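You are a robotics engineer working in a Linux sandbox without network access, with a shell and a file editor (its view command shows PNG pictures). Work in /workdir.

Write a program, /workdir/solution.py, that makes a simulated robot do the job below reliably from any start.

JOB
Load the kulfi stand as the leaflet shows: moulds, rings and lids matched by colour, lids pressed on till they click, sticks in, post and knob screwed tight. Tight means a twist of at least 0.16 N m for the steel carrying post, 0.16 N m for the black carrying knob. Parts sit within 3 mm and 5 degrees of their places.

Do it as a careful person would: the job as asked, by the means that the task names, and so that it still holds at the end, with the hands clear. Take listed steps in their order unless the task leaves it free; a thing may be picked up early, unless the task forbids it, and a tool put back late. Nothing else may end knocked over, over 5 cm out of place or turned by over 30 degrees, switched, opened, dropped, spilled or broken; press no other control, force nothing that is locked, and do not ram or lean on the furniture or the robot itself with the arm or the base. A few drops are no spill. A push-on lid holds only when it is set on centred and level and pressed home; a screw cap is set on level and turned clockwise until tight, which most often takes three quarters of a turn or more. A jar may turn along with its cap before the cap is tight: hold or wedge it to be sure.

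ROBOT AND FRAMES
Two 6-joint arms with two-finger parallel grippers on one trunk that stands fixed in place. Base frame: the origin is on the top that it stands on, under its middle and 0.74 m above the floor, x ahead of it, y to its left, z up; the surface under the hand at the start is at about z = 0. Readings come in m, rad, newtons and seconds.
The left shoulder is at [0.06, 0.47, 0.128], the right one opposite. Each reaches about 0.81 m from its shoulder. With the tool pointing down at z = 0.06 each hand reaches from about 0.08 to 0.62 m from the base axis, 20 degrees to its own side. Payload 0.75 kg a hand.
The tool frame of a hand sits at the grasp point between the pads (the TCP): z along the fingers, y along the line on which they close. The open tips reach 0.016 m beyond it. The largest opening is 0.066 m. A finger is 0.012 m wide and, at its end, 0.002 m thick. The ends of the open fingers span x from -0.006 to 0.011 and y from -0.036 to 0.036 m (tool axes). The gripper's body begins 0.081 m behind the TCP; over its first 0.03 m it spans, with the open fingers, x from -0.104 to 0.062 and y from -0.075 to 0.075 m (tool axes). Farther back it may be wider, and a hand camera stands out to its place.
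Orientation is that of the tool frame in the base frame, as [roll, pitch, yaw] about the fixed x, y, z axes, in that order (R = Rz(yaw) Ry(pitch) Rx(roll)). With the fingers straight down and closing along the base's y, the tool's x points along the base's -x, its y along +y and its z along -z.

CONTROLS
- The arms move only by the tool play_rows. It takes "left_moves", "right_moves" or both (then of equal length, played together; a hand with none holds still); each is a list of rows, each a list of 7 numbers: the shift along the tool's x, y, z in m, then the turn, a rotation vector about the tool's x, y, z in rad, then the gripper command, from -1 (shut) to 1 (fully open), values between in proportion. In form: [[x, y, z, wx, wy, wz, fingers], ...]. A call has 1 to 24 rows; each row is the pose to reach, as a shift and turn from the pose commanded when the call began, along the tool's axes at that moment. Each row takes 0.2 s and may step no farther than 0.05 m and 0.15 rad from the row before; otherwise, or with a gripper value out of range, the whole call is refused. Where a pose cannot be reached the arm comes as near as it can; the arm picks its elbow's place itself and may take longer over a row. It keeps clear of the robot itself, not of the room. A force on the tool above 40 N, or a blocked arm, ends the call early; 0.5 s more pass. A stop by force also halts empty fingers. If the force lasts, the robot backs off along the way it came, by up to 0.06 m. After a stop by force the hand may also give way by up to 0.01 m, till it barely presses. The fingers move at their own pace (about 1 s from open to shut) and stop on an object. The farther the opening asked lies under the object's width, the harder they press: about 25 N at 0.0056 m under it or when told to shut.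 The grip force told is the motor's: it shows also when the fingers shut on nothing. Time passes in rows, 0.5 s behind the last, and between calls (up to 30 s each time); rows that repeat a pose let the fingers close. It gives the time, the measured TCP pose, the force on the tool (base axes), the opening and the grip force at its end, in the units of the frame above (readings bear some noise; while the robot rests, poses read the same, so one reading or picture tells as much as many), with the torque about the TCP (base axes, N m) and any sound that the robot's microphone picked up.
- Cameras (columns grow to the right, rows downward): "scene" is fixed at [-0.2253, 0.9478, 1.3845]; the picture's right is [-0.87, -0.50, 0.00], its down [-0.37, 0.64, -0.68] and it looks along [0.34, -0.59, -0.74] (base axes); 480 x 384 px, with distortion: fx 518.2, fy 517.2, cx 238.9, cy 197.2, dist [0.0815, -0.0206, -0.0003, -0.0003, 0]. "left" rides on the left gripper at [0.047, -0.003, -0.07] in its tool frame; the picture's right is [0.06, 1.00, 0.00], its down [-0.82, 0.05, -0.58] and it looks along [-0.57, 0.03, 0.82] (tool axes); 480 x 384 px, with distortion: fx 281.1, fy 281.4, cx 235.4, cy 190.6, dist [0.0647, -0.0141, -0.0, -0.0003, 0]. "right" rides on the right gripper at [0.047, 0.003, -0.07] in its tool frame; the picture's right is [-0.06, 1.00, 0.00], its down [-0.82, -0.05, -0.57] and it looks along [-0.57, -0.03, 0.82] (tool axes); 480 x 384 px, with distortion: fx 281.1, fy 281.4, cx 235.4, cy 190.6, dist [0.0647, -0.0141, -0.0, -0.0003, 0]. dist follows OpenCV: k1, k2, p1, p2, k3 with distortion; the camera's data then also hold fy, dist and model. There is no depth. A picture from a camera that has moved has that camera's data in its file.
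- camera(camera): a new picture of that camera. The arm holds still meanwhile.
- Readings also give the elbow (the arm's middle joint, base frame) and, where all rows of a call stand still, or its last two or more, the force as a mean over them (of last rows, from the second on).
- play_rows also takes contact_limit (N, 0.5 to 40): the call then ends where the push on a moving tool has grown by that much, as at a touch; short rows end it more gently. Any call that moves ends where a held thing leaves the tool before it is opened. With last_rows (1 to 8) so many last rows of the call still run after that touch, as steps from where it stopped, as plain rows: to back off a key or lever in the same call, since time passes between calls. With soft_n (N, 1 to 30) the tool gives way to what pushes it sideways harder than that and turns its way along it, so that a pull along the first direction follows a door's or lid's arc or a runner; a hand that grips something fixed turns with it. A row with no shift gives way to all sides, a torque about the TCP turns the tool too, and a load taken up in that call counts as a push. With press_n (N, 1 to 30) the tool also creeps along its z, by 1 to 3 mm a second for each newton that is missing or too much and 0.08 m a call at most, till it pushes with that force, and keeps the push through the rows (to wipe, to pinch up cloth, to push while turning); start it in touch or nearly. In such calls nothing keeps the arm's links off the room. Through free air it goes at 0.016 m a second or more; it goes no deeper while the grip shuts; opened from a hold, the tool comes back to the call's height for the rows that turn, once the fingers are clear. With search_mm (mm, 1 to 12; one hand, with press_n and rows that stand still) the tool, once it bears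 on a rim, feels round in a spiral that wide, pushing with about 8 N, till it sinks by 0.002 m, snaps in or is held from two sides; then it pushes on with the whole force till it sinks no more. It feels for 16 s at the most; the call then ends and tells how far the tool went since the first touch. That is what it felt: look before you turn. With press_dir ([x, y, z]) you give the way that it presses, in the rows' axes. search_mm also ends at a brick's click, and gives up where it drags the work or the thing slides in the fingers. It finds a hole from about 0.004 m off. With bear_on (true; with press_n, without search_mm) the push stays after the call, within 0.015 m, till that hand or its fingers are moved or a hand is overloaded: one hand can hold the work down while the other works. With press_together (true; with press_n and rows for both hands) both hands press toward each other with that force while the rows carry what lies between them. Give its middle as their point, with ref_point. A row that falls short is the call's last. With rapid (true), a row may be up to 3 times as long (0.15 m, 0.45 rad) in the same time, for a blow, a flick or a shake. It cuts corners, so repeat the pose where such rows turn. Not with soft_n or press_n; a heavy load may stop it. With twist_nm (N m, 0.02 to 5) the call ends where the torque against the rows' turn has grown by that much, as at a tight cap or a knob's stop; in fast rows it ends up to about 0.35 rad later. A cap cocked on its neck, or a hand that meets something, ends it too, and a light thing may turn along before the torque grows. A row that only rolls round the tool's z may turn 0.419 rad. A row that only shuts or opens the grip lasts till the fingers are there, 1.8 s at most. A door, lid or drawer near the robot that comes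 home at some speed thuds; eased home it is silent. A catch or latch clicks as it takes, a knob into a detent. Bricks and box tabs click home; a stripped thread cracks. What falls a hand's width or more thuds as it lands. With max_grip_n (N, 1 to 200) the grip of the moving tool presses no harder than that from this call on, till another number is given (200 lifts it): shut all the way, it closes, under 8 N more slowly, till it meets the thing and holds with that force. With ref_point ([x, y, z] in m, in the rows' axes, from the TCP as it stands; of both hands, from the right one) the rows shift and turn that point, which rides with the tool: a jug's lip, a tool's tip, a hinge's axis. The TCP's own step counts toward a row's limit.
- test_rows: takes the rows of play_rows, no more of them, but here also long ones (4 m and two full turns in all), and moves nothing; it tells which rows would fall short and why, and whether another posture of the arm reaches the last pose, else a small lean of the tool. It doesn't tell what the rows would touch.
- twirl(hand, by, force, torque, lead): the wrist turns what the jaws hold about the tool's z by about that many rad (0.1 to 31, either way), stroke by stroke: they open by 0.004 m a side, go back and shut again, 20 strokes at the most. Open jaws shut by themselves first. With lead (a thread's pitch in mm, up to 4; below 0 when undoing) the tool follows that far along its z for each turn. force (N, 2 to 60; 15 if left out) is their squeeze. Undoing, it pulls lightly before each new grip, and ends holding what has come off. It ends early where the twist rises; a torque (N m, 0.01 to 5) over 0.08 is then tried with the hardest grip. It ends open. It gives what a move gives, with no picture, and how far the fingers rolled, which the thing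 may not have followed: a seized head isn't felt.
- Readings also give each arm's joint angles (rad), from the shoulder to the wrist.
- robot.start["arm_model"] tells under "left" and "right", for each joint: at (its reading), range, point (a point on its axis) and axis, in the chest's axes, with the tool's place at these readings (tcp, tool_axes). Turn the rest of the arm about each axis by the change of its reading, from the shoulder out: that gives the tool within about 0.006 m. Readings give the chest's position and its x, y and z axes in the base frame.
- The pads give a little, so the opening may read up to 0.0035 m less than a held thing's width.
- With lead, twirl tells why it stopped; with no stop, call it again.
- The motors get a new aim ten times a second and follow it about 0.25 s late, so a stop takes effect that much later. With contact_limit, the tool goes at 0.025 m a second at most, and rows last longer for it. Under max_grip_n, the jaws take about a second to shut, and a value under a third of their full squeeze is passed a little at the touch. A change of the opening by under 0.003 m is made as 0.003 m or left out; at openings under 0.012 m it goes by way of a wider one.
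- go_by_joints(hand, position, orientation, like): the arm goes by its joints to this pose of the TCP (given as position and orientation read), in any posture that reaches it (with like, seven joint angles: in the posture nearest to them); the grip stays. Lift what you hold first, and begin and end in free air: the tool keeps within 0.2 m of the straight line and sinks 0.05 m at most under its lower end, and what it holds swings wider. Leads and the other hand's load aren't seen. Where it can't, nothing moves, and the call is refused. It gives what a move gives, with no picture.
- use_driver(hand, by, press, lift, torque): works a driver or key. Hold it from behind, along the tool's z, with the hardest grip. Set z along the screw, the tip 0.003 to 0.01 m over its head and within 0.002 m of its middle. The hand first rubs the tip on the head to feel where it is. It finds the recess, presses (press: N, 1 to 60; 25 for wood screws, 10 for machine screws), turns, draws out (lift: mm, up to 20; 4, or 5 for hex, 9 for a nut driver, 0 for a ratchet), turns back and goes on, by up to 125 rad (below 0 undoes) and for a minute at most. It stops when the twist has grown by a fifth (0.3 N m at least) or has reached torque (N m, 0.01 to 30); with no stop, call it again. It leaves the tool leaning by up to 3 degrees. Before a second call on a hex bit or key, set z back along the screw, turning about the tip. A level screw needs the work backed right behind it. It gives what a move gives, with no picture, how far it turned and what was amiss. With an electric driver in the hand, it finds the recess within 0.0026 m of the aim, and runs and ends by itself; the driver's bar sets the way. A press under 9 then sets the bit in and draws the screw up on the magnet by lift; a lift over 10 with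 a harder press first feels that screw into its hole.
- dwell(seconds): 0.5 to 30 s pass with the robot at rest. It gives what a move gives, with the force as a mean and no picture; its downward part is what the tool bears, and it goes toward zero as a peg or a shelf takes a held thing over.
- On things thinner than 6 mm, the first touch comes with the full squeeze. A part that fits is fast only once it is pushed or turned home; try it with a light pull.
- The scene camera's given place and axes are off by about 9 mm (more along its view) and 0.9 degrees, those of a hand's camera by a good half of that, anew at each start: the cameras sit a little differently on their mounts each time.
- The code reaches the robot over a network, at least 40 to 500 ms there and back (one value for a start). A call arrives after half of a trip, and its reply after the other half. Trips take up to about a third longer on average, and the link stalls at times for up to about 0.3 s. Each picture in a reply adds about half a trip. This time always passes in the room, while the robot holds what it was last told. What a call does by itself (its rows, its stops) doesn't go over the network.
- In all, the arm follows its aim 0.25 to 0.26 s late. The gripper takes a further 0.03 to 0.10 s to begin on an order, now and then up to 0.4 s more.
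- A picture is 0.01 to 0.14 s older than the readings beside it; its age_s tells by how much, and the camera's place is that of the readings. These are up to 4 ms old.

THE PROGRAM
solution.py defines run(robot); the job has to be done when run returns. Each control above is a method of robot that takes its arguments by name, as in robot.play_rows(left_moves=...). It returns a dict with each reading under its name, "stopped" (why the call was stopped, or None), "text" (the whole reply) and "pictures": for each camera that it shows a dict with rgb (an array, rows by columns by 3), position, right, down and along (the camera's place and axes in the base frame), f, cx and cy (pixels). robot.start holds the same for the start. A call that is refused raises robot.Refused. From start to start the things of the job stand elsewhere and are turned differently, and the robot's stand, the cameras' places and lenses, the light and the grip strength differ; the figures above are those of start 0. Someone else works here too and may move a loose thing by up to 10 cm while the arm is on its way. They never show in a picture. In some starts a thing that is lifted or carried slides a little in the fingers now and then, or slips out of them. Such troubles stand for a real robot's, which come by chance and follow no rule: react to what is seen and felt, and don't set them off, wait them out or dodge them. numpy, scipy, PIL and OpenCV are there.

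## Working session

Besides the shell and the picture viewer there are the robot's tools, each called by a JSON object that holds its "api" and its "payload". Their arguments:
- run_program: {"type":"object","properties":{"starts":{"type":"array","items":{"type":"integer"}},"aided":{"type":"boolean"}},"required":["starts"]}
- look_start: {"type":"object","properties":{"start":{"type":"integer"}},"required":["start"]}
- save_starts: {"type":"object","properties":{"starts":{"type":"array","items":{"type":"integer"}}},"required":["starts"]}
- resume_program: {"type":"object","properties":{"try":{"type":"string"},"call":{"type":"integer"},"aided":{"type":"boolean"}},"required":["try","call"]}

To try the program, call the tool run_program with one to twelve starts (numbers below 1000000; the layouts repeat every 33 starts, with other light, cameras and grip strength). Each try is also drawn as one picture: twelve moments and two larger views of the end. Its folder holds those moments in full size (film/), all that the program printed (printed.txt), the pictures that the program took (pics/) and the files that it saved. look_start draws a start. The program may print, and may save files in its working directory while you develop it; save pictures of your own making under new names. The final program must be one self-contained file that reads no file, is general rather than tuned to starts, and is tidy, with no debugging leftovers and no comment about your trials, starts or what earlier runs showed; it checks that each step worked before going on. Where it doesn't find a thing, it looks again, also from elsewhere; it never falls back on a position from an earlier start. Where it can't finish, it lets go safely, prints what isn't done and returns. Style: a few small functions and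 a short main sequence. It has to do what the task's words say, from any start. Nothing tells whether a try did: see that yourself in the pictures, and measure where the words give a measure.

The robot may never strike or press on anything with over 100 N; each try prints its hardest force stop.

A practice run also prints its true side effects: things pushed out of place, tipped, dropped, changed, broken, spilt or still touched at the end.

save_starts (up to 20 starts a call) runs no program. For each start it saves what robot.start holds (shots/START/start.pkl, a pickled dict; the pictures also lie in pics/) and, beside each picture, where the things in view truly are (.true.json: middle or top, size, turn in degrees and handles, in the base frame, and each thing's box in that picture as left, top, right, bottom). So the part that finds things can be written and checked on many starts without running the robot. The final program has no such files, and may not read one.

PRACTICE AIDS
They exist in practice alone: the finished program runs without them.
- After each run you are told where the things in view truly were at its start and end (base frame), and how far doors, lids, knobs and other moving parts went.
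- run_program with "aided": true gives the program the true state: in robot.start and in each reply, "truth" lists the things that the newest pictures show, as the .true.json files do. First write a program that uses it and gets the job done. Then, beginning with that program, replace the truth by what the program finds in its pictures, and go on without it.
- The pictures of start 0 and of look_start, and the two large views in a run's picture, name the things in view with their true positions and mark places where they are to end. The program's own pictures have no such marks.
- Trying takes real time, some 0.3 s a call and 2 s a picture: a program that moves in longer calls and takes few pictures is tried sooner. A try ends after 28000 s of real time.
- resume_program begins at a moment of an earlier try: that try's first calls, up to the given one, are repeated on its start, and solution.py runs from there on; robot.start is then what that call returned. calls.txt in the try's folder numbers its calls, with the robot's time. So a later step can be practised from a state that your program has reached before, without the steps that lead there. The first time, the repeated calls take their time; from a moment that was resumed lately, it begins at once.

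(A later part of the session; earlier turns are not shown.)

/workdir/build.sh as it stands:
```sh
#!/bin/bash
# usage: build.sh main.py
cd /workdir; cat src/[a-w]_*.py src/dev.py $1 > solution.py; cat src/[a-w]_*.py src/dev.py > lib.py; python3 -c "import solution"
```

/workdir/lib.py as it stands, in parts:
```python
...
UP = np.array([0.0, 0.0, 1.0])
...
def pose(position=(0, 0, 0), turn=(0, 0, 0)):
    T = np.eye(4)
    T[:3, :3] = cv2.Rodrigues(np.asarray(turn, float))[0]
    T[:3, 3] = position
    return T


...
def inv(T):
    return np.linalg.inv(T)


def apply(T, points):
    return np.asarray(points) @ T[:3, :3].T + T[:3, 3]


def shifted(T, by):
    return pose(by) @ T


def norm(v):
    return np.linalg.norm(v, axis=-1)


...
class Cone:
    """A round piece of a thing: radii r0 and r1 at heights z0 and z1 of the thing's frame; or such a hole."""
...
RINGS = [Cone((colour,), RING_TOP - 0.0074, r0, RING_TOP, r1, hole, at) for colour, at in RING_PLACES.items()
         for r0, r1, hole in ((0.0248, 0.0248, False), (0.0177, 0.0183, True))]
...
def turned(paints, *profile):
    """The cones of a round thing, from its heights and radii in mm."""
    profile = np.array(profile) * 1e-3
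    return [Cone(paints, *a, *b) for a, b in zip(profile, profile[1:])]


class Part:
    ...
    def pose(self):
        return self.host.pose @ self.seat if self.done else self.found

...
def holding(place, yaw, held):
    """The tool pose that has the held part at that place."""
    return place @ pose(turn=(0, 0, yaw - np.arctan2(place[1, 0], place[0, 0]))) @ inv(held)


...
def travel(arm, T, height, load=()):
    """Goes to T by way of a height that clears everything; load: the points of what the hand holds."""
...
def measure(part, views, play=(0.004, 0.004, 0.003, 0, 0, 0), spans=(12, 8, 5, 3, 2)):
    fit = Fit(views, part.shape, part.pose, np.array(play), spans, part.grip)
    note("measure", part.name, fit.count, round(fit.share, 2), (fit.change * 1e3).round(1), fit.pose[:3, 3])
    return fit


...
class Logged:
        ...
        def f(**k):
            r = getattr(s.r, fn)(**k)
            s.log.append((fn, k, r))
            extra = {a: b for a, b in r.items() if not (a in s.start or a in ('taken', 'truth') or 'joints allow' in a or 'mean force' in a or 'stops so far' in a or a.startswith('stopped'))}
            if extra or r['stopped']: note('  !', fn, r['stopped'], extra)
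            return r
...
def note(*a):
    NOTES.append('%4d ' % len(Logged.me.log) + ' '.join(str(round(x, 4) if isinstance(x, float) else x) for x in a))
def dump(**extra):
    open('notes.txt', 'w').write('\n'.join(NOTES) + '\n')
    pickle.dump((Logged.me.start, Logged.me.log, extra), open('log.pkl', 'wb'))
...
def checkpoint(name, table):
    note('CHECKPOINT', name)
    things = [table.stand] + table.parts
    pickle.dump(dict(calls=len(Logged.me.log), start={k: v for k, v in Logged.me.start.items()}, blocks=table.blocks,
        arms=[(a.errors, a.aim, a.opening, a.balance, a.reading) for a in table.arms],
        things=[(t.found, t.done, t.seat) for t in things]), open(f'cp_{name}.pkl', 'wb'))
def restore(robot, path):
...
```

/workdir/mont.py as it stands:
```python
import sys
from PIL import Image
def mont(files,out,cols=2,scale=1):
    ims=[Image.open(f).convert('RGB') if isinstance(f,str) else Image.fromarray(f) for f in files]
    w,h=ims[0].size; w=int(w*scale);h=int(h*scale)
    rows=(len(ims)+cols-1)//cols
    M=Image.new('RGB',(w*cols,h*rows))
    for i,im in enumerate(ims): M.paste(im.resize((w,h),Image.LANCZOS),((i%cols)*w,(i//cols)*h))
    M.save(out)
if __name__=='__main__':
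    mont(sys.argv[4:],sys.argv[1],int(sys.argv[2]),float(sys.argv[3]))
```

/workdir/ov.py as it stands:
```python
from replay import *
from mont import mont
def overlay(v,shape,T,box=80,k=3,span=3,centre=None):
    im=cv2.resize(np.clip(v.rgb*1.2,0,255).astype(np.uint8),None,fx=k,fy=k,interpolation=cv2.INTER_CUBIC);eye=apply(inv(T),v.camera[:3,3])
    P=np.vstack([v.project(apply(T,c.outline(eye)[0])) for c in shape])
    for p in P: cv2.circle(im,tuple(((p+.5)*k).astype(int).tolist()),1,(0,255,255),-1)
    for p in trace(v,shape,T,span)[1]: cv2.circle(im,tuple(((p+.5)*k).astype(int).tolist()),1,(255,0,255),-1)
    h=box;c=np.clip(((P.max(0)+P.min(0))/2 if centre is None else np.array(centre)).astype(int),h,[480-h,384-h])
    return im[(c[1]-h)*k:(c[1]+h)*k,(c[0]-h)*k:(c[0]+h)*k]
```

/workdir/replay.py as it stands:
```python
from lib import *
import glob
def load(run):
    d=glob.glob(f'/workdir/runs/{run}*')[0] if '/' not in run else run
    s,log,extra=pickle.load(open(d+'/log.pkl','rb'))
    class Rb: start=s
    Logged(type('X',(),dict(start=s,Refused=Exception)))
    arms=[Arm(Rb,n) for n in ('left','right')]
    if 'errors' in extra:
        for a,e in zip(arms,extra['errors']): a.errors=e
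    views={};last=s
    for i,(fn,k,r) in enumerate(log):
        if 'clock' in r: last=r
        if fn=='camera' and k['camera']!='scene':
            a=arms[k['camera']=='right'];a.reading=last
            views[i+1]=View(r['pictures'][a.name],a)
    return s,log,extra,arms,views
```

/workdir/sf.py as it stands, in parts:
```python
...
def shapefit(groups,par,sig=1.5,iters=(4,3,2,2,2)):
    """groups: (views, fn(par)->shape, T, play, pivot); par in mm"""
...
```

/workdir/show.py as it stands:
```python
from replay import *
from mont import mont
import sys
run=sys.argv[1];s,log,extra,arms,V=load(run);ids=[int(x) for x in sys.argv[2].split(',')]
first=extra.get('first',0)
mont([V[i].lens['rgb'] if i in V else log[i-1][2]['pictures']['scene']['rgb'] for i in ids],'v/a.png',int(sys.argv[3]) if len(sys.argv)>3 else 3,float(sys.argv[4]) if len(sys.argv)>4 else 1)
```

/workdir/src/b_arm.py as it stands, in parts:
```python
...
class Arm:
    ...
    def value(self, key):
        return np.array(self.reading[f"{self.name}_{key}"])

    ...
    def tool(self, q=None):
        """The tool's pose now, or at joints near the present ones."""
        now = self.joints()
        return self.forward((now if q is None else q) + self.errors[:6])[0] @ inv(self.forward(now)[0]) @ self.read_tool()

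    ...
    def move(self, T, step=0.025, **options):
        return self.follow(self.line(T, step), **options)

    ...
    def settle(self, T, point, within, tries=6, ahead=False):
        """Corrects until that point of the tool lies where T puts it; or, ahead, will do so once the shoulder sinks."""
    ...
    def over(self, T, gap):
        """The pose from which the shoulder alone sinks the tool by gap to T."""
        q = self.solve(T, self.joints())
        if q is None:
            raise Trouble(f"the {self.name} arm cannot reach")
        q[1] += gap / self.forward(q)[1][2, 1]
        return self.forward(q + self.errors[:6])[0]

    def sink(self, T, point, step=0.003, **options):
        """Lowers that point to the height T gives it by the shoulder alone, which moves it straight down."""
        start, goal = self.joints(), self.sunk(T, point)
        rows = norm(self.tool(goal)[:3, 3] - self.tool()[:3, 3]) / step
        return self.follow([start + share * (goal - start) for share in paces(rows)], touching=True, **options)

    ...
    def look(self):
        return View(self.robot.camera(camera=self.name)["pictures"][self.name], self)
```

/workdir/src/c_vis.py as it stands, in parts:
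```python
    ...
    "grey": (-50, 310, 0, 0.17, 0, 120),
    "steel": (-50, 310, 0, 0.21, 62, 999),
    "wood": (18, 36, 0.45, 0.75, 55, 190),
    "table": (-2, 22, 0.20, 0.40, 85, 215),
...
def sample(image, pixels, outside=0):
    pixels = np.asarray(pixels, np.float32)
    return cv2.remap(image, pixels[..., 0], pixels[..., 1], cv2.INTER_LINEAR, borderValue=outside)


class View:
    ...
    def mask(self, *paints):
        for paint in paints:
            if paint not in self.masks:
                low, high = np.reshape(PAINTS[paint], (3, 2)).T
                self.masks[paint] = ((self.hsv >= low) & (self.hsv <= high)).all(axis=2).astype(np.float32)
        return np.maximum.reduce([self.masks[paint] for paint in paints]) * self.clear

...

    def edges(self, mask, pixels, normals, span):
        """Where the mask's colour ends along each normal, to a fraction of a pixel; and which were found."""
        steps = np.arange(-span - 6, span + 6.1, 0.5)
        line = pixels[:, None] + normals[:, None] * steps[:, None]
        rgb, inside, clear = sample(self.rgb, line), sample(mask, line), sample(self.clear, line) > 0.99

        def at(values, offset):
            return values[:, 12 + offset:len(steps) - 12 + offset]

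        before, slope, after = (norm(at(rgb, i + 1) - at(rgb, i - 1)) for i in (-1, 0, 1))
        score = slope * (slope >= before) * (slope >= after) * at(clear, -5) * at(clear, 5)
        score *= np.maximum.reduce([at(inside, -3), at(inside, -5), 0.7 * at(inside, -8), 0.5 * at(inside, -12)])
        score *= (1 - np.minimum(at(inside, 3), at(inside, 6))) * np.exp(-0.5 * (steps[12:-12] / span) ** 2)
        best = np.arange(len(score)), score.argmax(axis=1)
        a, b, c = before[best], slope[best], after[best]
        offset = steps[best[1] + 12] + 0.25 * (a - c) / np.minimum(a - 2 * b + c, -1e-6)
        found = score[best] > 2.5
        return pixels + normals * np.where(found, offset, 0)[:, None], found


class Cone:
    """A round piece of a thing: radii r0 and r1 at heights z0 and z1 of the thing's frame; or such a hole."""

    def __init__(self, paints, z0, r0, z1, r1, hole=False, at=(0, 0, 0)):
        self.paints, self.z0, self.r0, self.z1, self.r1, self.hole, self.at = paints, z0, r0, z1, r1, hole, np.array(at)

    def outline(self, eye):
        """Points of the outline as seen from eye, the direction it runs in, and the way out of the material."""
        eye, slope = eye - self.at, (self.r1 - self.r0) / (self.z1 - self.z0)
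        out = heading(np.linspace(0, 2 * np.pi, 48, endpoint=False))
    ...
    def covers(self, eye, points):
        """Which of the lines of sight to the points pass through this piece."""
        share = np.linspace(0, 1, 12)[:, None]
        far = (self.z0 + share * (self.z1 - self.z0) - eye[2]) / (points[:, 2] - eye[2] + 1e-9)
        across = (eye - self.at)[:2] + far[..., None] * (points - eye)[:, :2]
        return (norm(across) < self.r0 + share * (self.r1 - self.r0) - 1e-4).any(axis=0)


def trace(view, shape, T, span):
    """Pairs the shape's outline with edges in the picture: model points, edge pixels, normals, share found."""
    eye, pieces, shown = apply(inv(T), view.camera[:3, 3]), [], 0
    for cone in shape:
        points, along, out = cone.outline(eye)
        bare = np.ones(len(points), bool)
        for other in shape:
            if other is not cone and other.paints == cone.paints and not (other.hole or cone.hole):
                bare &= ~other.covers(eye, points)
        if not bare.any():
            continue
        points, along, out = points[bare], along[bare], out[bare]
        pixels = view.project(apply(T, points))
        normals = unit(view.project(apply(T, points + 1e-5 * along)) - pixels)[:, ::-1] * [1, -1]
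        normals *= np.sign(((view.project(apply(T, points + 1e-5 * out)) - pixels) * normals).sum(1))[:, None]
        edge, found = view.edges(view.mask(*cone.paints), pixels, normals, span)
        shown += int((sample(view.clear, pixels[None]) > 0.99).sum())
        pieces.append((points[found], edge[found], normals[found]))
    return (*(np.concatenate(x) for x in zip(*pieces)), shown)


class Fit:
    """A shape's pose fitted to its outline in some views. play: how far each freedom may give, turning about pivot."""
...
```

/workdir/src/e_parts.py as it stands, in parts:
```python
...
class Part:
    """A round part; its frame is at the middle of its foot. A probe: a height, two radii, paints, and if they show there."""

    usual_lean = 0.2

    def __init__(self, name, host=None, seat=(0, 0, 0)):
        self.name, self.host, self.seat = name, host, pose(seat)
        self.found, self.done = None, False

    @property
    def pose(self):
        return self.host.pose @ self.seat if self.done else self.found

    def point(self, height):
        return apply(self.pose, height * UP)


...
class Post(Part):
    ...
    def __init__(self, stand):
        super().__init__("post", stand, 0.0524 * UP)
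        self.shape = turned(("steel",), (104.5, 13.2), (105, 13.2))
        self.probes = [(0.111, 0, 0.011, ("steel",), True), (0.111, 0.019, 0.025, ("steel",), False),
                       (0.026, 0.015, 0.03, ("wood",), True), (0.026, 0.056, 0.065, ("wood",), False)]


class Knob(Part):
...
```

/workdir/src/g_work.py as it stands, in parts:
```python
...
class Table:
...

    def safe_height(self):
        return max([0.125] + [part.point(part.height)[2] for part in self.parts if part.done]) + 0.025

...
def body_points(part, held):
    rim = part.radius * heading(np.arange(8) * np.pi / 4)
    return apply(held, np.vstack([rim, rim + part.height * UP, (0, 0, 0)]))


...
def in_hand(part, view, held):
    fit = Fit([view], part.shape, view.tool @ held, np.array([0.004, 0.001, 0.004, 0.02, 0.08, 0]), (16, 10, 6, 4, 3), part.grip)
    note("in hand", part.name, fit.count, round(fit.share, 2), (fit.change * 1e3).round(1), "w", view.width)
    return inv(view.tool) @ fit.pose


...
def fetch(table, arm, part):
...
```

View /workdir/v/a.png

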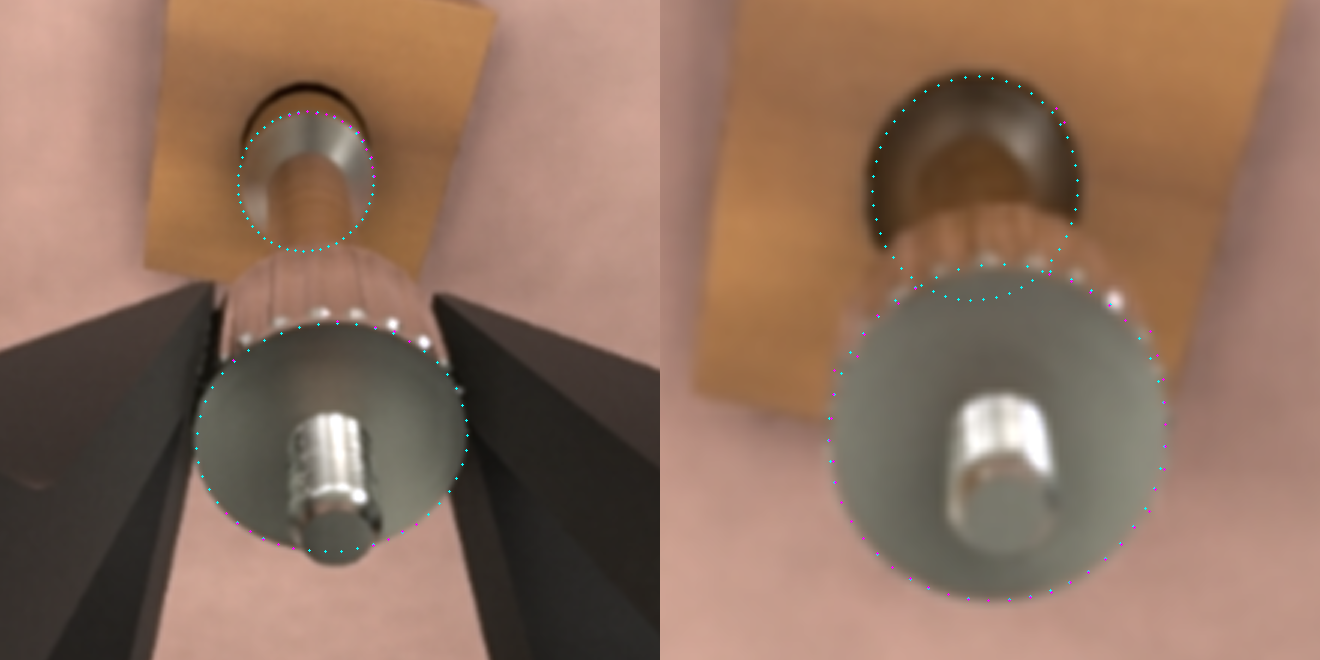

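View /workdir/v/b.png

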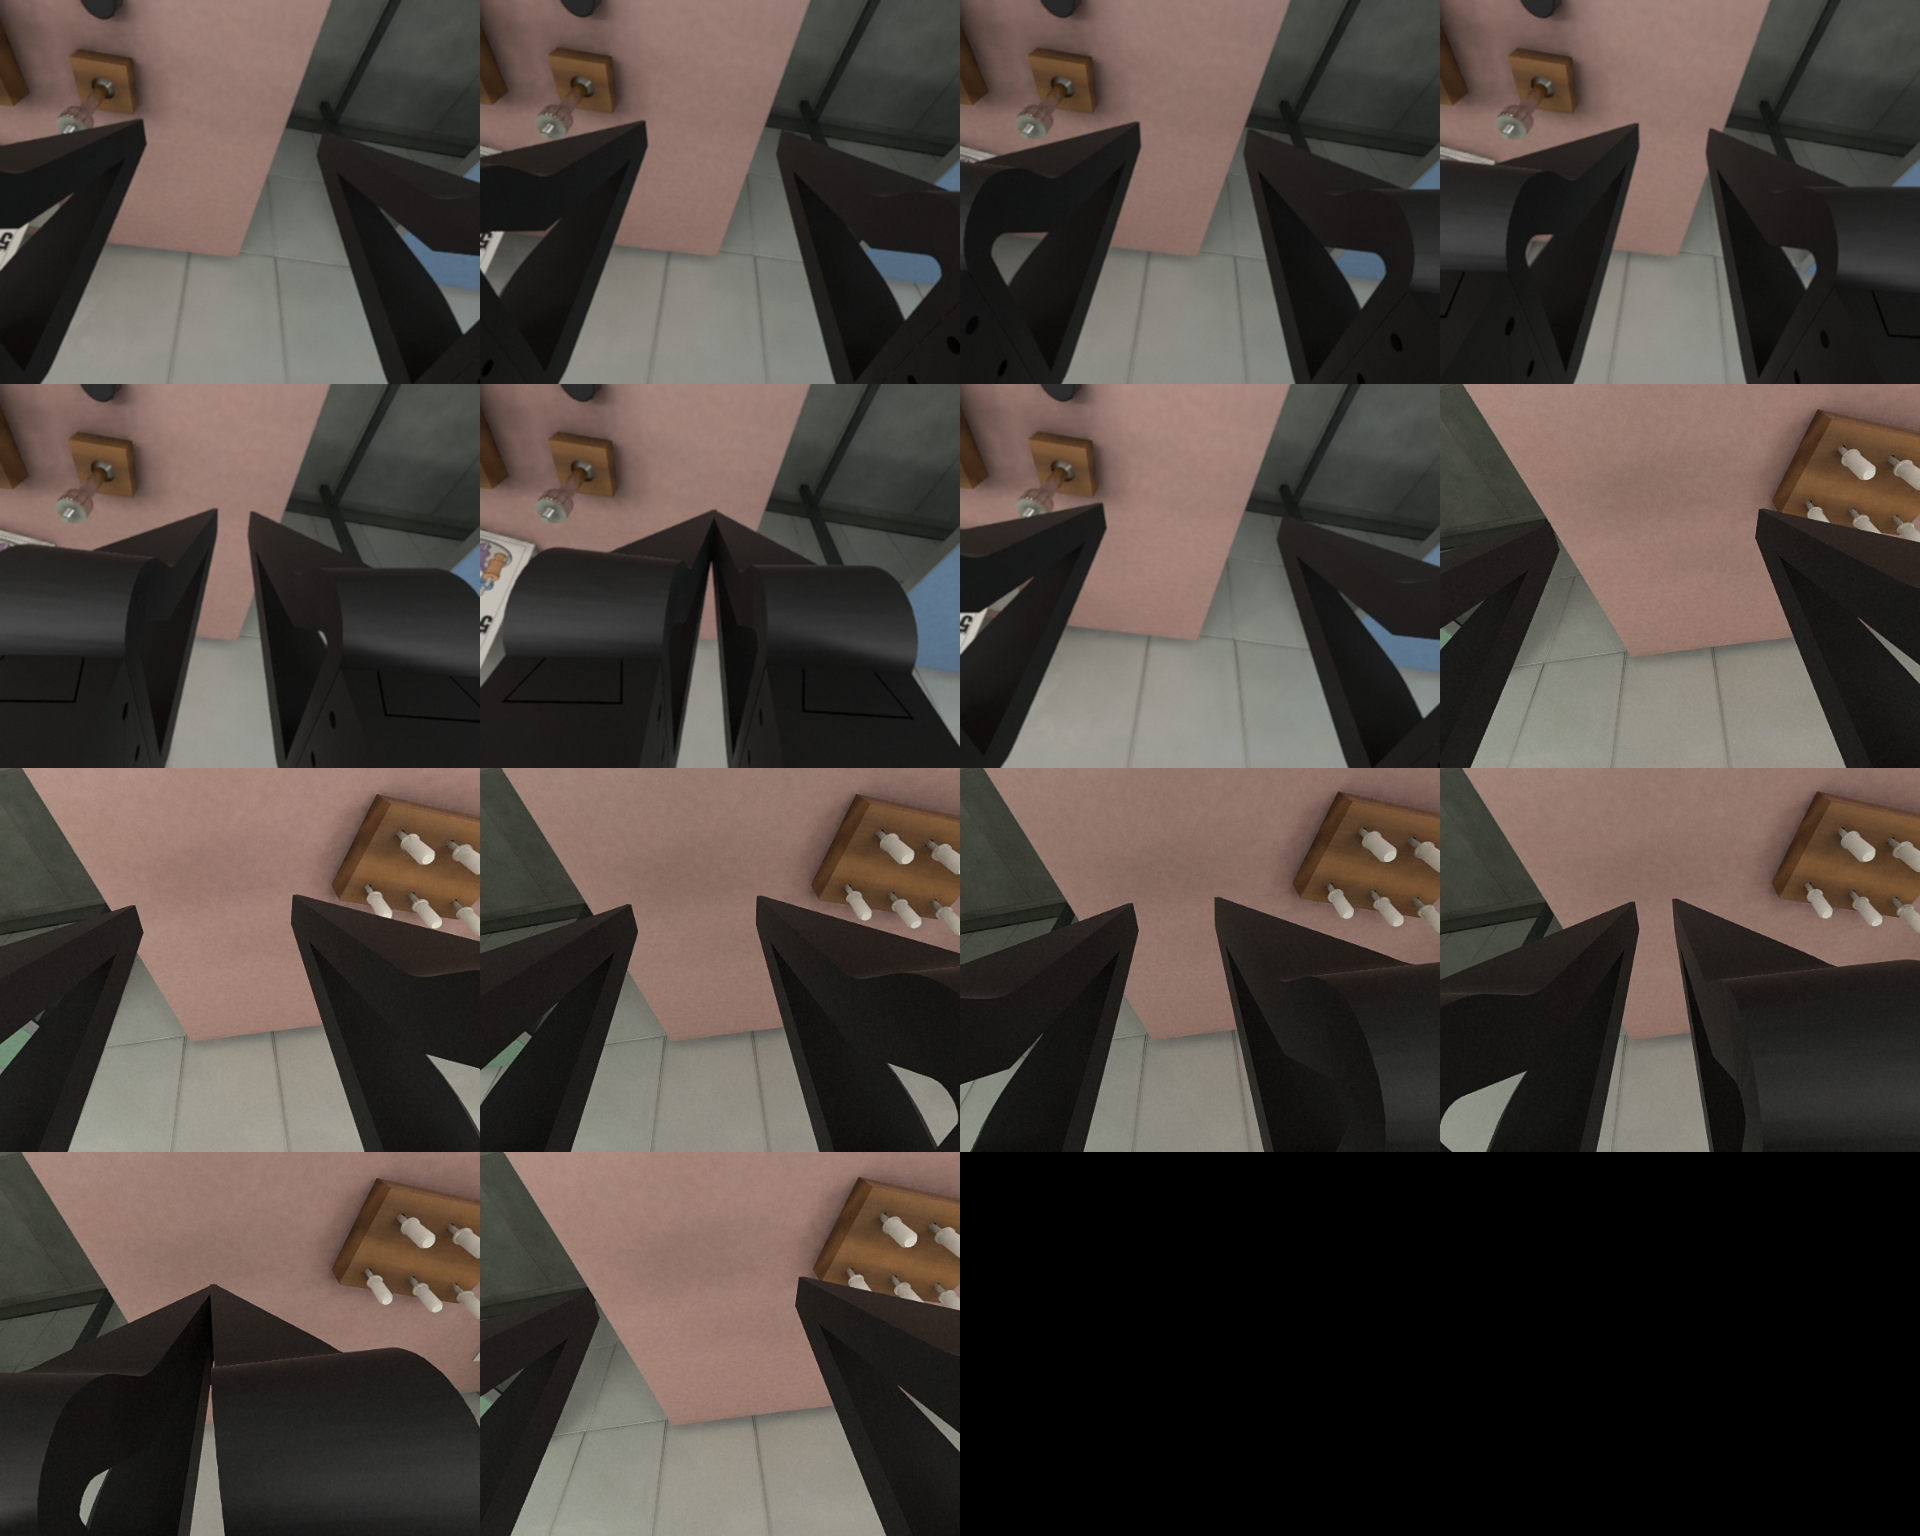

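```bash
cd /workdir; python3 - <<'E'
s=open('src/c_vis.py').read()
s=s.replace('''        rgb, inside, clear = sample(self.rgb, line), sample(mask, line), sample(self.clear, line) > 0.99
''','''        rgb, clear = sample(self.rgb, line), sample(self.clear, line) > 0.99
''')
s=s.replace('''    def edges(self, mask, pixels, normals, span):
        """Where the mask's colour ends along each normal, to a fraction of a pixel; and which were found."""''','''    def edges(self, paints, pixels, normals, span):
        """Where the paints end (with none, the sharpest edge) along each normal, to a fraction of a pixel; and which were found."""''')
s=s.replace('''        score *= np.maximum.reduce([at(inside, -3), at(inside, -5), 0.7 * at(inside, -8), 0.5 * at(inside, -12)])
        score *= (1 - np.minimum(at(inside, 3), at(inside, 6))) * np.exp(-0.5 * (steps[12:-12] / span) ** 2)
''','''        score *= np.exp(-0.5 * (steps[12:-12] / span) ** 2)
        if paints:
            inside = sample(self.mask(*paints), line)
            score *= np.maximum.reduce([at(inside, -3), at(inside, -5), 0.7 * at(inside, -8), 0.5 * at(inside, -12)])
            score *= 1 - np.minimum(at(inside, 3), at(inside, 6))
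''')
s=s.replace("view.edges(view.mask(*cone.paints), pixels","view.edges(cone.paints, pixels")
s=s.replace('''    for cone in shape:
        points, along, out = cone.outline(eye)
        bare = np.ones(len(points), bool)
        for other in shape:
            if other is not cone and other.paints == cone.paints and not (other.hole or cone.hole):
''','''    for cone in (cone for cone in shape if cone.paints is not None):
        points, along, out = cone.outline(eye)
        bare = np.ones(len(points), bool)
        for other in shape:
            if other is not cone and other.paints in (None, cone.paints) and not (other.hole or cone.hole):
''')
s=s.replace('''    """A round piece of a thing: radii r0 and r1 at heights z0 and z1 of the thing's frame; or such a hole."""''','''    """A round piece of a thing, or a hole: radii r0 and r1 at heights z0 and z1. With paints None it only hides others."""''')
s=s.replace('''"steel": (-50, 310, 0, 0.21, 62, 999),''','''"steel": (-50, 310, 0, 0.21, 62, 999),
    "dull": (-50, 310, 0, 0.23, 30, 999),''')
open('src/c_vis.py','w').write(s)
E
./build.sh ex/m8.py; python3 - <<'E'
from sf import *
s,log,extra,arms,V=load('014')
def shp(z,r,z2,r2): return turned(("dull",),(104.5,13.2),(105,13.2))+turned((),(z-.2,r),(z,r))+turned((),(z2-.2,r2),(z2,r2))+turned(None,(z2+1.5,r2-.3),(86,r2-.3),(86.1,13.2),(103,13.2))+turned(None,(106,4),(119,4))
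a=arms[0]; a.reading=log[5][2]; T6=a.tool(); P=pose((0.4159,0.4544,0.0075)); held=inv(T6)@P
par,Ts=shapefit([([V[i]],shp,V[i].tool@held,[.002,.002,.002,.004,.004,0],0.094) for i in (9,11,15)],[19,12,26,6.8],sig=2)
for i in (9,11,15,21):
    v=V[i];f=Fit([v],shp(*par),v.tool@held,np.array([.004,.002,.004,.02,.06,0]),(10,6,4,3,2),0.094); print(i,f.count,f.share,f.change*1e3,(inv(v.tool)@f.pose)[:3,3]*1e3)
mont([overlay(V[i],shp(*par),T,110,2) for i,T in zip((9,11,15),Ts)],'v/a.png',3)
E
```

```text
par [16.12 12.36 26.    6.8 ] sd [0.345  0.0425 0.5    0.5   ] med [0.68, 0.21, 0.27] [43, 46, 46]
9 38 0.7916666666666666 [ 1.5162 -0.9111  0.5681 -1.0326 58.479   0.    ] [  4.2116  -0.0381 100.7666]
11 42 0.875 [ 1.4413 -1.0097  0.6485  5.8528 -0.6593  0.    ] [ -1.2287   0.8248 100.8457]
15 42 0.8936170212765957 [ 1.8659 -0.9545  0.1107  6.6237  2.8738 -0.    ] [ -1.3135   0.9582 101.3825]
21 36 0.782608695652174 [ 0.4865 -0.4817  2.889  -2.6915  3.3418  0.    ] [ 0.0836  0.4712 98.6061]
```

View /workdir/v/a.png

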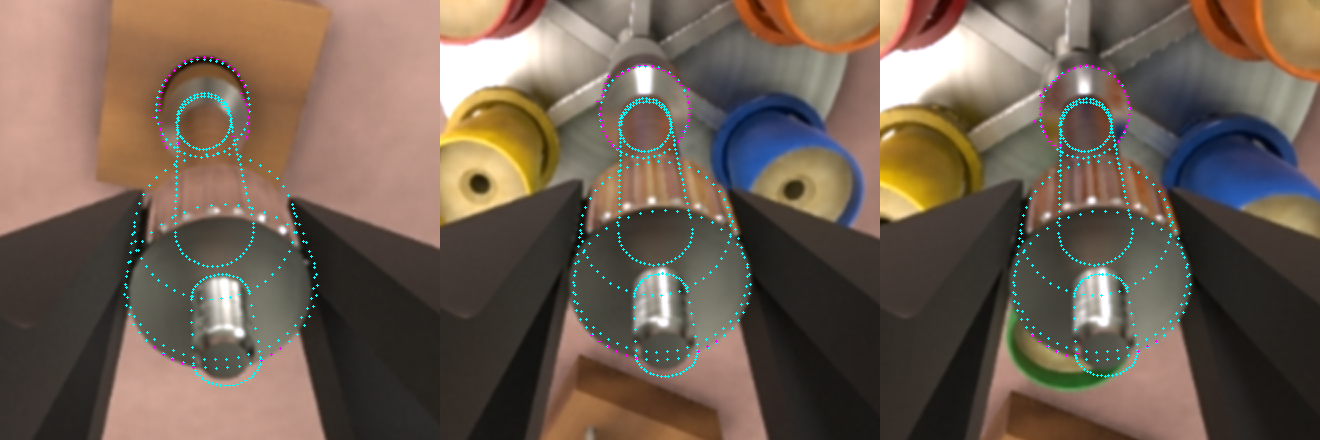

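```bash
cd /workdir; python3 - <<'E'
s=open('src/c_vis.py').read()
s=s.replace('''        """Which of the lines of sight to the points pass through this piece."""''','''        """Which of the lines of sight to the points pass through this piece; a painted one also counts behind them."""''')
s=s.replace('''        return (norm(across) < self.r0 + share * (self.r1 - self.r0) - 1e-4).any(axis=0)''','''        return ((norm(across) < self.r0 + share * (self.r1 - self.r0) - 1e-4) & ((far < 1) | bool(self.paints))).any(axis=0)''')
open('src/c_vis.py','w').write(s)
E
./build.sh ex/m8.py; python3 - <<'E'
from sf import *
s,log,extra,arms,V=load('014')
def shp(z,r,z2,r2): return turned(("dull",),(104.5,13.2),(105,13.2))+turned((),(z-.2,r),(z,r))+turned((),(z2-.2,r2),(z2,r2))+turned(None,(z2+1,r2-.2),(50,r2-.2),(86,r2-.2),(86.1,13.2),(103,13.2))+turned(None,(106,4),(119,4))
a=arms[0]; a.reading=log[5][2]; T6=a.tool(); P=pose((0.4159,0.4544,0.0075)); held=inv(T6)@P
par,Ts=shapefit([([V[i]],shp,V[i].tool@held,[.002,.002,.002,.002,.002,0],0.094) for i in (11,15)],[17,12.2,25,6.8],sig=2)
for i in (9,11,15,21):
    v=V[i];f=Fit([v],shp(*par),v.tool@held,np.array([.004,.002,.004,.02,.06,0]),(8,6,4,3,2),0.094); print(i,f.count,f.share,f.change*1e3,(inv(v.tool)@f.pose)[:3,3]*1e3)
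mont([overlay(V[i],[c for c in shp(*par)],T,110,3) for i,T in zip((11,15),Ts)],'v/a.png',3)
E
```

```text
par [18.87 12.03 24.42  6.76] sd [0.18  0.025 0.215 0.035] med [0.2, 0.2] [79, 80]
9 74 0.8705882352941177 [ 0.2049 -1.0863  2.0711  4.8254 -0.9194  0.    ] [-0.0291  0.5807 99.4236]
11 73 0.8588235294117647 [ 0.0874 -1.1279  2.151   5.9879 -1.8864  0.    ] [ 0.0013  0.6467 99.3429]
15 72 0.8470588235294118 [ 0.1845 -1.1148  1.9693  6.5685 -1.5312  0.    ] [-0.0583  0.718  99.5242]
21 69 0.8414634146341463 [-0.0304 -1.0421  5.5893  2.0806 18.2407 -0.    ] [ 1.9907  0.2463 95.8905]
```

View /workdir/v/a.png

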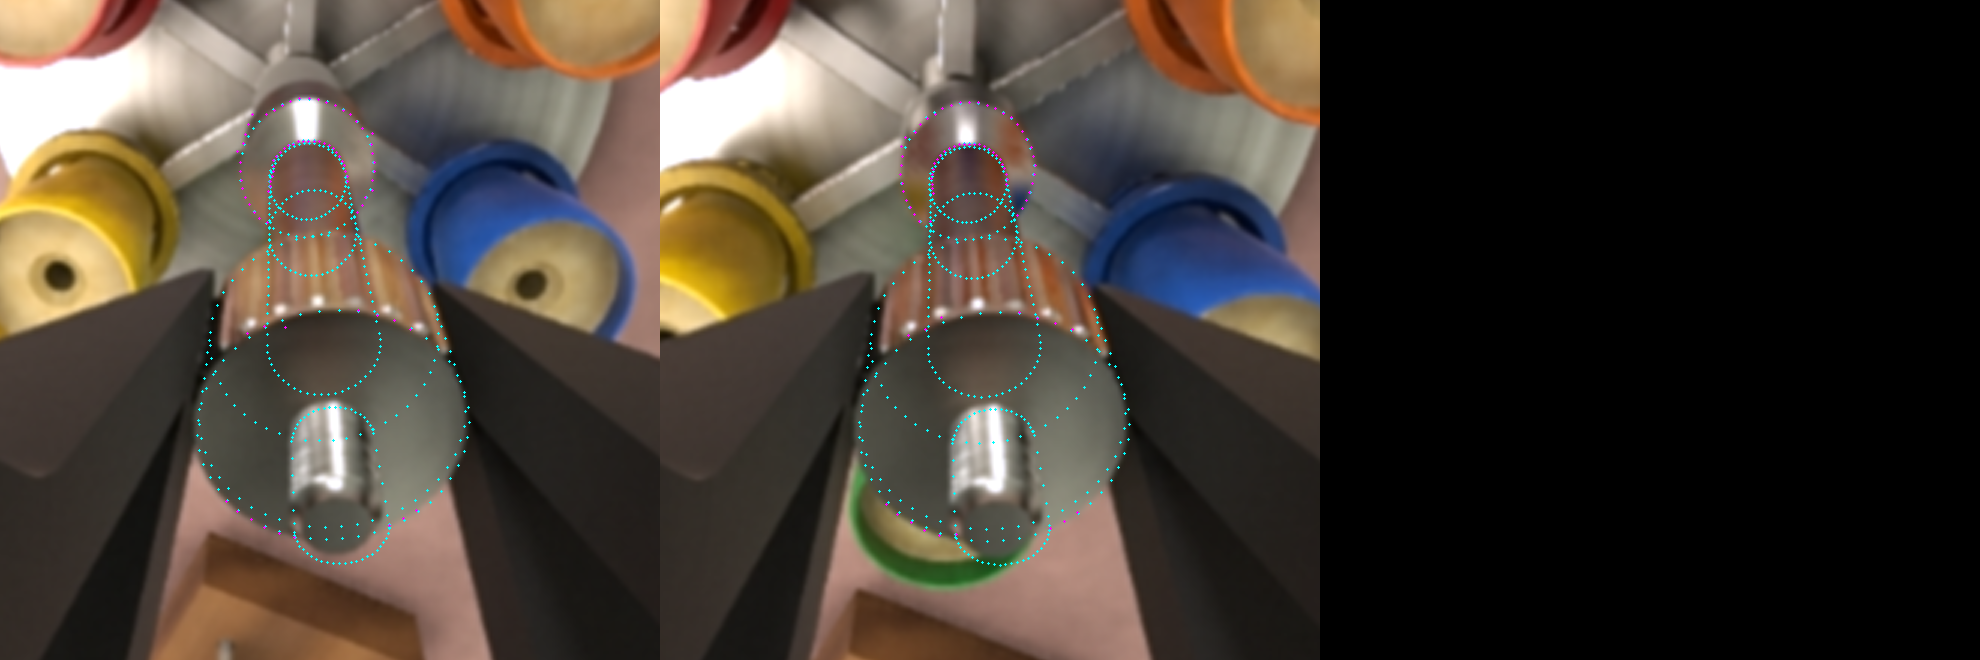

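```bash
cd /workdir; python3 - <<'E'
s=open('src/e_parts.py').read()
s=s.replace('''        self.shape = turned(("steel",), (104.5, 13.2), (105, 13.2))
''','''        self.shape = turned(("steel",), (104.5, 13.2), (105, 13.2))
        self.held_shape = (turned(("dull",), (104.5, 13.2), (105, 13.2)) + turned((), (18.7, 12), (18.9, 12))
                           + turned((), (24.2, 6.8), (24.4, 6.8)) + turned(None, (106, 4), (119, 4))
                           + turned(None, (25.5, 6.6), (50, 6.6), (86, 6.6), (86.1, 13.2), (103, 13.2)))
''')
s=s.replace('''    usual_lean = 0.2

''','''    usual_lean, held_shape = 0.2, None

''')
open('src/e_parts.py','w').write(s)
s=open('src/g_work.py').read()
s=s.replace("Fit([view], part.shape, view.tool @ held, np.array([0.004, 0.001, 0.004, 0.02, 0.08, 0]), (16, 10, 6, 4, 3), part.grip)","Fit([view], part.held_shape or part.shape, view.tool @ held, np.array([0.004, 0.002, 0.004, 0.02, 0.06, 0]), (9, 6, 4, 3, 2), part.grip)")
s=s.replace('''    def safe_height(self):''','''    def stand_shape(self):
        """The rings, and the moulds and lids that are on the stand, in the stand's frame."""
        return RINGS[::2] + [Cone(cone.paints, cone.z0, cone.r0, cone.z1, cone.r1, cone.hole, apply(inv(self.stand.pose), part.point(0)))
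                             for part in self.moulds + self.lids if part.done for cone in part.shape if not cone.hole]

    def safe_height(self):''')
open('src/g_work.py','w').write(s)
E
cat > ex/m8.py <<'E'
def stand_fit(table, view):
    fit = Fit([view], table.stand_shape(), table.stand.pose, np.array([.004,.004,.002,.002,.002,.02]))
    note('stand', fit.count, round(fit.share,2), (fit.change*1e3).round(1), fit.pose[:3,3]); return fit.pose
def brief(r): return {k:v for k,v in r.items() if k not in Logged.me.start and 'mean' not in k and k!='taken'}, r['stopped'], r['left_torque'], r['left_contact_force'], r['left_width']
def run(robot):
    robot = Logged(robot)
    table = restore(robot, '/workdir/runs/010_start4/cp_moulds.pkl')
    L, R = arms = table.arms
    for m in table.moulds: m.seat[2,3]=0.0085
    try:
        global PAD
        PAD=np.array([0,0,0.008])
        part=table.post
        held, yaw = fetch(table, L, part)
        load=[body_points(part, held)]
        seat=part.host.pose@part.seat
        T=holding(seat, yaw, held)
        travel(L, shifted(T,0.07*UP), table.safe_height(), load)
        v=L.look(); held=in_hand(part,v,held); seat=stand_fit(table,v)@part.seat
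        T=holding(seat, yaw, held); foot=held[:3,3]
        L.move(L.over(shifted(T,0.012*UP),0.012),0.01)
        st=lambda: ((L.tool()@held)[:3,3]-seat[:3,3])*1e3
        v=L.look(); held=in_hand(part,v,held); seat=stand_fit(table,v)@part.seat
        T=holding(seat, yaw, held); foot=held[:3,3]
        note('over',st(),L.settle(shifted(T,0.012*UP),foot,0.0008,ahead=True)*1e3, st())
        checkpoint('post_over',table); pickle.dump((held,yaw,seat),open('held.pkl','wb'))
        for z in (12,8,4,0,-4):
            L.sink(shifted(T,z*1e-3*UP),foot); note('sunk',z,st(),L.value('contact_force'))
        in_hand(part,L.look(),held)
        r=L.reading=robot.twirl(hand='left',by=6.3,force=25,torque=0.2,lead=1.25); note(brief(r),st())
        v=L.look(); stand_fit(table,v); note((v.tool@in_hand(part,v,held))[:3,3]-seat[:3,3])
        r=L.reading=robot.twirl(hand='left',by=12,force=25,torque=0.2,lead=1.25); note(brief(r),st())
        v=L.look(); stand_fit(table,v); note((v.tool@in_hand(part,v,held))[:3,3]-seat[:3,3])
    finally:
        dump(errors=[a.errors for a in arms])
E
./build.sh ex/m8.py
```

```text
(no output)
```

{"api": "resume_program", "payload": {"try": "010_start4", "call": 190}}

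```text
start 4: the program ran to its end; ended at 490 s after 23 calls; force stops 0; side effects: none; picture: runs/015_start4/film.png
truly, at the start (base frame, m): kulfi stand middle [0.279, 0.042, 0.034], turned 179.0 degrees; red kulfi mould middle [0.31, 0.251, 0.054], turned -102.0 degrees; kulfi stick middle [0.362, -0.154, 0.051], turned -87.0 degrees; yellow kulfi mould middle [0.019, 0.29, 0.048], turned -106.0 degrees; kulfi stick middle [0.365, -0.209, 0.051], turned -87.0 degrees; green kulfi mould middle [0.384, 0.235, 0.054], turned -102.0 degrees; kulfi stick middle [0.368, -0.264, 0.051], turned -87.0 degrees; blue kulfi mould middle [0.107, 0.216, 0.048], turned -56.0 degrees; kulfi stick middle [0.421, -0.151, 0.051], turned -87.0 degrees; orange kulfi mould middle [0.327, 0.329, 0.054], turned -102.0 degrees; kulfi stick middle [0.424, -0.206, 0.051], turned -87.0 degrees; purple kulfi mould middle [0.401, 0.313, 0.054], turned -102.0 degrees; kulfi stick middle [0.427, -0.261, 0.051], turned -87.0 degrees; red mould lid middle [0.241, -0.224, 0.007], turned -96.0 degrees; yellow mould lid middle [0.029, -0.168, 0.007], turned 152.0 degrees; green mould lid middle [0.142, -0.115, 0.007], turned -107.0 degrees
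truly, at the end (base frame, m): kulfi stand middle [0.277, 0.042, 0.034], turned 178.0 degrees; red kulfi mould middle [0.209, 0.045, 0.056], turned -133.0 degrees; yellow kulfi mould middle [0.241, -0.016, 0.056], turned -53.0 degrees; green kulfi mould middle [0.309, -0.017, 0.056], turned -132.0 degrees; kulfi stick middle [0.368, -0.264, 0.051], turned -87.0 degrees; blue kulfi mould middle [0.345, 0.039, 0.056], turned -52.0 degrees; orange kulfi mould middle [0.314, 0.1, 0.056], turned -131.0 degrees; purple kulfi mould middle [0.245, 0.102, 0.056], turned -139.0 degrees; kulfi stick middle [0.427, -0.261, 0.051], turned -87.0 degrees; red mould lid middle [0.241, -0.224, 0.007], turned -96.0 degrees; yellow mould lid middle [0.029, -0.168, 0.007], turned 152.0 degrees; green mould lid middle [0.142, -0.115, 0.007], turned -107.0 degrees; blue mould lid middle [0.128, -0.328, 0.007], turned -13.0 degrees; orange mould lid middle [0.253, -0.15, 0.007], turned -176.0 degrees; purple mould lid middle [0.13, -0.191, 0.007], turned -104.0 degrees; steel carrying post middle [0.277, 0.042, 0.115], turned -67.0 degrees
```

```bash
cd /workdir; grep -v calib $(ls -d runs/*|tail -1)/notes.txt | tr -s ' '
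```

```text
 2 measure post 46 0.96 [ 0.9 0.2 6.8 0. -0. -0. ] [0.4159 0.4542 0.0068]
 2 plan post cost 0.0 lean 0.0 turns -0.0 -0.0
 4 measure post 45 0.94 [ 0.1 0.3 0.6 -0. 0. -0. ] [0.416 0.4545 0.0074]
 5 pre [ 0.246 -0.1369 0.0089]
 6 at [ 0.0463 -0.0098 0.2044]
 7 grip 0.0248 24.1
 9 in hand post 77 0.93 [ 0.3 -0. 2.2 8.3 1.3 -0. ] w 0.0248
 11 in hand post 72 0.87 [-0.1 -0. 0.1 0.7 -1.4 -0. ] w 0.0248
 11 stand 116 0.51 [ 0.5 0.6 -2.3 -0. 0.5 -3.8] [ 0.2838 0.041 -0.0021]
 13 in hand post 69 0.83 [ 0. 0.1 -0.1 -0.5 -0.2 -0. ] w 0.0248
 13 stand 92 0.44 [ 0.2 0.1 -2.1 0.7 0.5 -3.5] [ 0.284 0.0416 -0.0019]
 13 over [ 0.8304 -1.1361 22.4604] [-0.2231 -0.0167 -0. ] [ 0.8304 -1.1361 22.4604]
 13 CHECKPOINT post_over
 14 sunk 12 [-0.9893 0.7483 11.2702] [-1.2 2.3 -0.4]
 15 sunk 8 [-0.9892 1.0273 10.4747] [-1.3 1.4 -0.9]
 16 sunk 4 [-1.0536 -1.348 7.7978] [-1.3 0.3 1.7]
 17 sunk 0 [-1.153 -1.0098 7.7844] [-3. 4. 4.3]
 18 sunk -4 [-1.2002 -1.0159 7.7798] [-3.9 5.3 10.1]
 19 in hand post 71 0.85 [ 0.1 0. 0.5 5.1 7.4 -0. ] w 0.0248
 20 ! twirl None {'fingers rolled': 4.957, 'strokes': 5}
 20 ({'fingers rolled': 4.957, 'strokes': 5}, None, [0.04, 0.04, 0.08], [2.1, -3.2, 0.5], 0.0655) [-5.8243 1.4411 5.2768]
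 21 stand 108 0.38 [ 2.1 -0.2 -1.2 -1.4 -0.2 -14.2] [ 0.2822 0.0419 -0.0011]
 21 in hand post 89 0.84 [ 1.9 0.4 1.8 -32.1 45. 0. ] w 0.0655
 21 [-0.0014 -0.0003 0.0073]
 22 ! twirl None {'fingers rolled': 5.952, 'strokes': 4}
 22 ({'fingers rolled': 5.952, 'strokes': 4}, None, [-0.08, 0.01, -0.01], [1.4, -3.3, -0.2], 0.0661) [-7.7706 2.1343 -1.8722]
 23 stand 119 0.42 [ 2.5 -0.2 -1.2 -1. -0.1 -14.6] [ 0.2818 0.0419 -0.0011]
 23 in hand post 70 0.65 [ 0.2 -1.8 6.6 -20.2 37. 0. ] w 0.0661
 23 [-0.0022 0.0002 0.0048]
```

```bash
cd /workdir; ls runs/015_start4 runs/015_start4/film; tail -8 runs/015_start4/calls.txt | cut -c1-300; python3 - <<'E'
import pickle
s,log,extra=pickle.load(open('runs/015_start4/log.pkl','rb'))
for fn,k,r in log:
    if fn=='twirl': print({a:b for a,b in r.items() if not a.startswith('right') and a not in('text','pictures')}); print(r['text'][-200:])
E
python3 show.py 015 13,19,21,23 4 1
```

```text
runs/015_start4:
calls.txt
cp_post_over.pkl
film
film.png
held.pkl
log.pkl
notes.txt
pics
printed.txt
solution.py

runs/015_start4/film:
00_318s.png
01_318s.png
02_338s.png
03_338s.png
04_338s.png
05_421s.png
06_421s.png
07_489s.png
08_489s.png
09_489s.png
10_490s.png
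11_490s.png
206 346.2 s play_rows
207 347.8 s play_rows
208 349.7 s play_rows
209 350.0 s camera
210 420.6 s twirl
211 421.0 s camera
212 489.2 s twirl
213 489.5 s camera
{'stopped': None, 'clock': 420.6, 'left_position': [0.2803, 0.0435, 0.1523], 'left_orientation': [3.142, 0.054, -0.981], 'left_contact_force': [2.1, -3.2, 0.5], 'left_mean force': [0.46, -1.46, -0.38], 'left_torque': [0.04, 0.04, 0.08], 'left_width': 0.0655, 'left_finger_force': 0.1, 'left_joint angles': [1.093, 0.48, 0.0, 1.141, 0.005, 1.574, -3.032], 'left_elbow': [0.1481, 0.2999, 0.3669], 'chest position': [-0.0, -0.0, 0.128], 'chest axes': [[1.0, 0.0, 0.0], [0.0, 1.0, 0.0], [0.0, 0.0, 1.0]], 'fingers rolled': 4.957, 'strokes': 5}
, 1.754, 0.068, 1.553, 0.077]
right_elbow: [0.0279, -0.465, 0.4322]
chest position: [-0.0, -0.0, 0.128]
chest axes: [[1.0, 0.0, 0.0], [0.0, 1.0, 0.0], [0.0, 0.0, 1.0]]
fingers rolled: 4.957
strokes: 5
{'stopped': None, 'clock': 489.2, 'left_position': [0.2777, 0.0427, 0.1452], 'left_orientation': [-3.129, 0.063, -1.016], 'left_contact_force': [1.4, -3.3, -0.2], 'left_mean force': [3.56, -6.01, 0.41], 'left_torque': [-0.08, 0.01, -0.01], 'left_width': 0.0661, 'left_finger_force': 0.1, 'left_joint angles': [1.103, 0.487, 0.0, 1.154, -0.007, 1.564, -3.056], 'left_elbow': [0.1471, 0.298, 0.365], 'chest position': [-0.0, -0.0, 0.128], 'chest axes': [[1.0, 0.0, 0.0], [0.0, 1.0, 0.0], [0.0, 0.0, 1.0]], 'fingers rolled': 5.952, 'strokes': 4}
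, 1.754, 0.068, 1.553, 0.077]
right_elbow: [0.0279, -0.465, 0.4322]
chest position: [-0.0, -0.0, 0.128]
chest axes: [[1.0, 0.0, 0.0], [0.0, 1.0, 0.0], [0.0, 0.0, 1.0]]
fingers rolled: 5.952
strokes: 4
```

View /workdir/v/a.png

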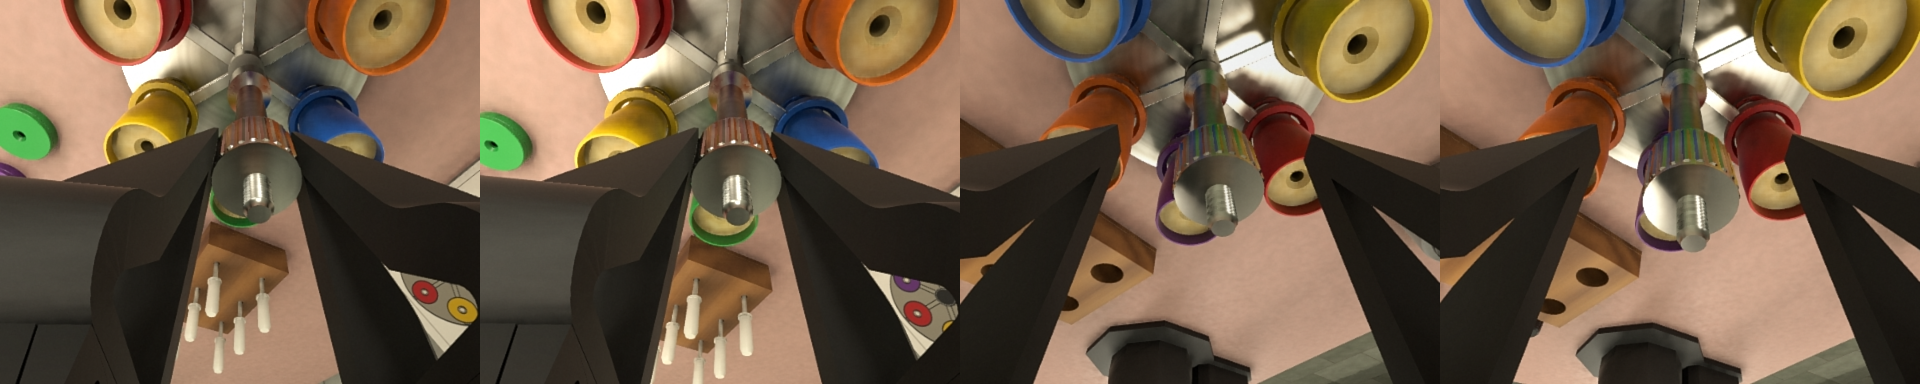

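```bash
cd /workdir; cat > ex/m9.py <<'E'
def stand_fit(table, view):
    fit = Fit([view], table.stand_shape(), table.stand.pose, np.array([.004,.004,.0005,.002,.002,.04]))
    note('stand', fit.count, round(fit.share,2), (fit.change*1e3).round(1), fit.pose[:3,3]); table.stand.found=fit.pose; return fit.pose
def brief(r): return {k:v for k,v in r.items() if k not in Logged.me.start and 'mean' not in k and k!='taken'}, r['stopped'], r['left_torque'], r['left_contact_force'], r['left_width']
def run(robot):
    robot = Logged(robot)
    table = restore(robot, '/workdir/runs/015_start4/cp_post_over.pkl')
    L, R = arms = table.arms
    try:
        part=table.post; part.done=True
        for k in range(3):
            r=L.reading=robot.twirl(hand='left',by=12,force=25,torque=0.2,lead=1.25); note(brief(r),r['clock'],L.tool()[:3,3])
            v=L.look(); stand_fit(table,v); measure(part,[v],(.004,.004,.004,0,0,0))
    finally:
        dump(errors=[a.errors for a in arms])
E
./build.sh ex/m9.py
```

```text
(no output)
```

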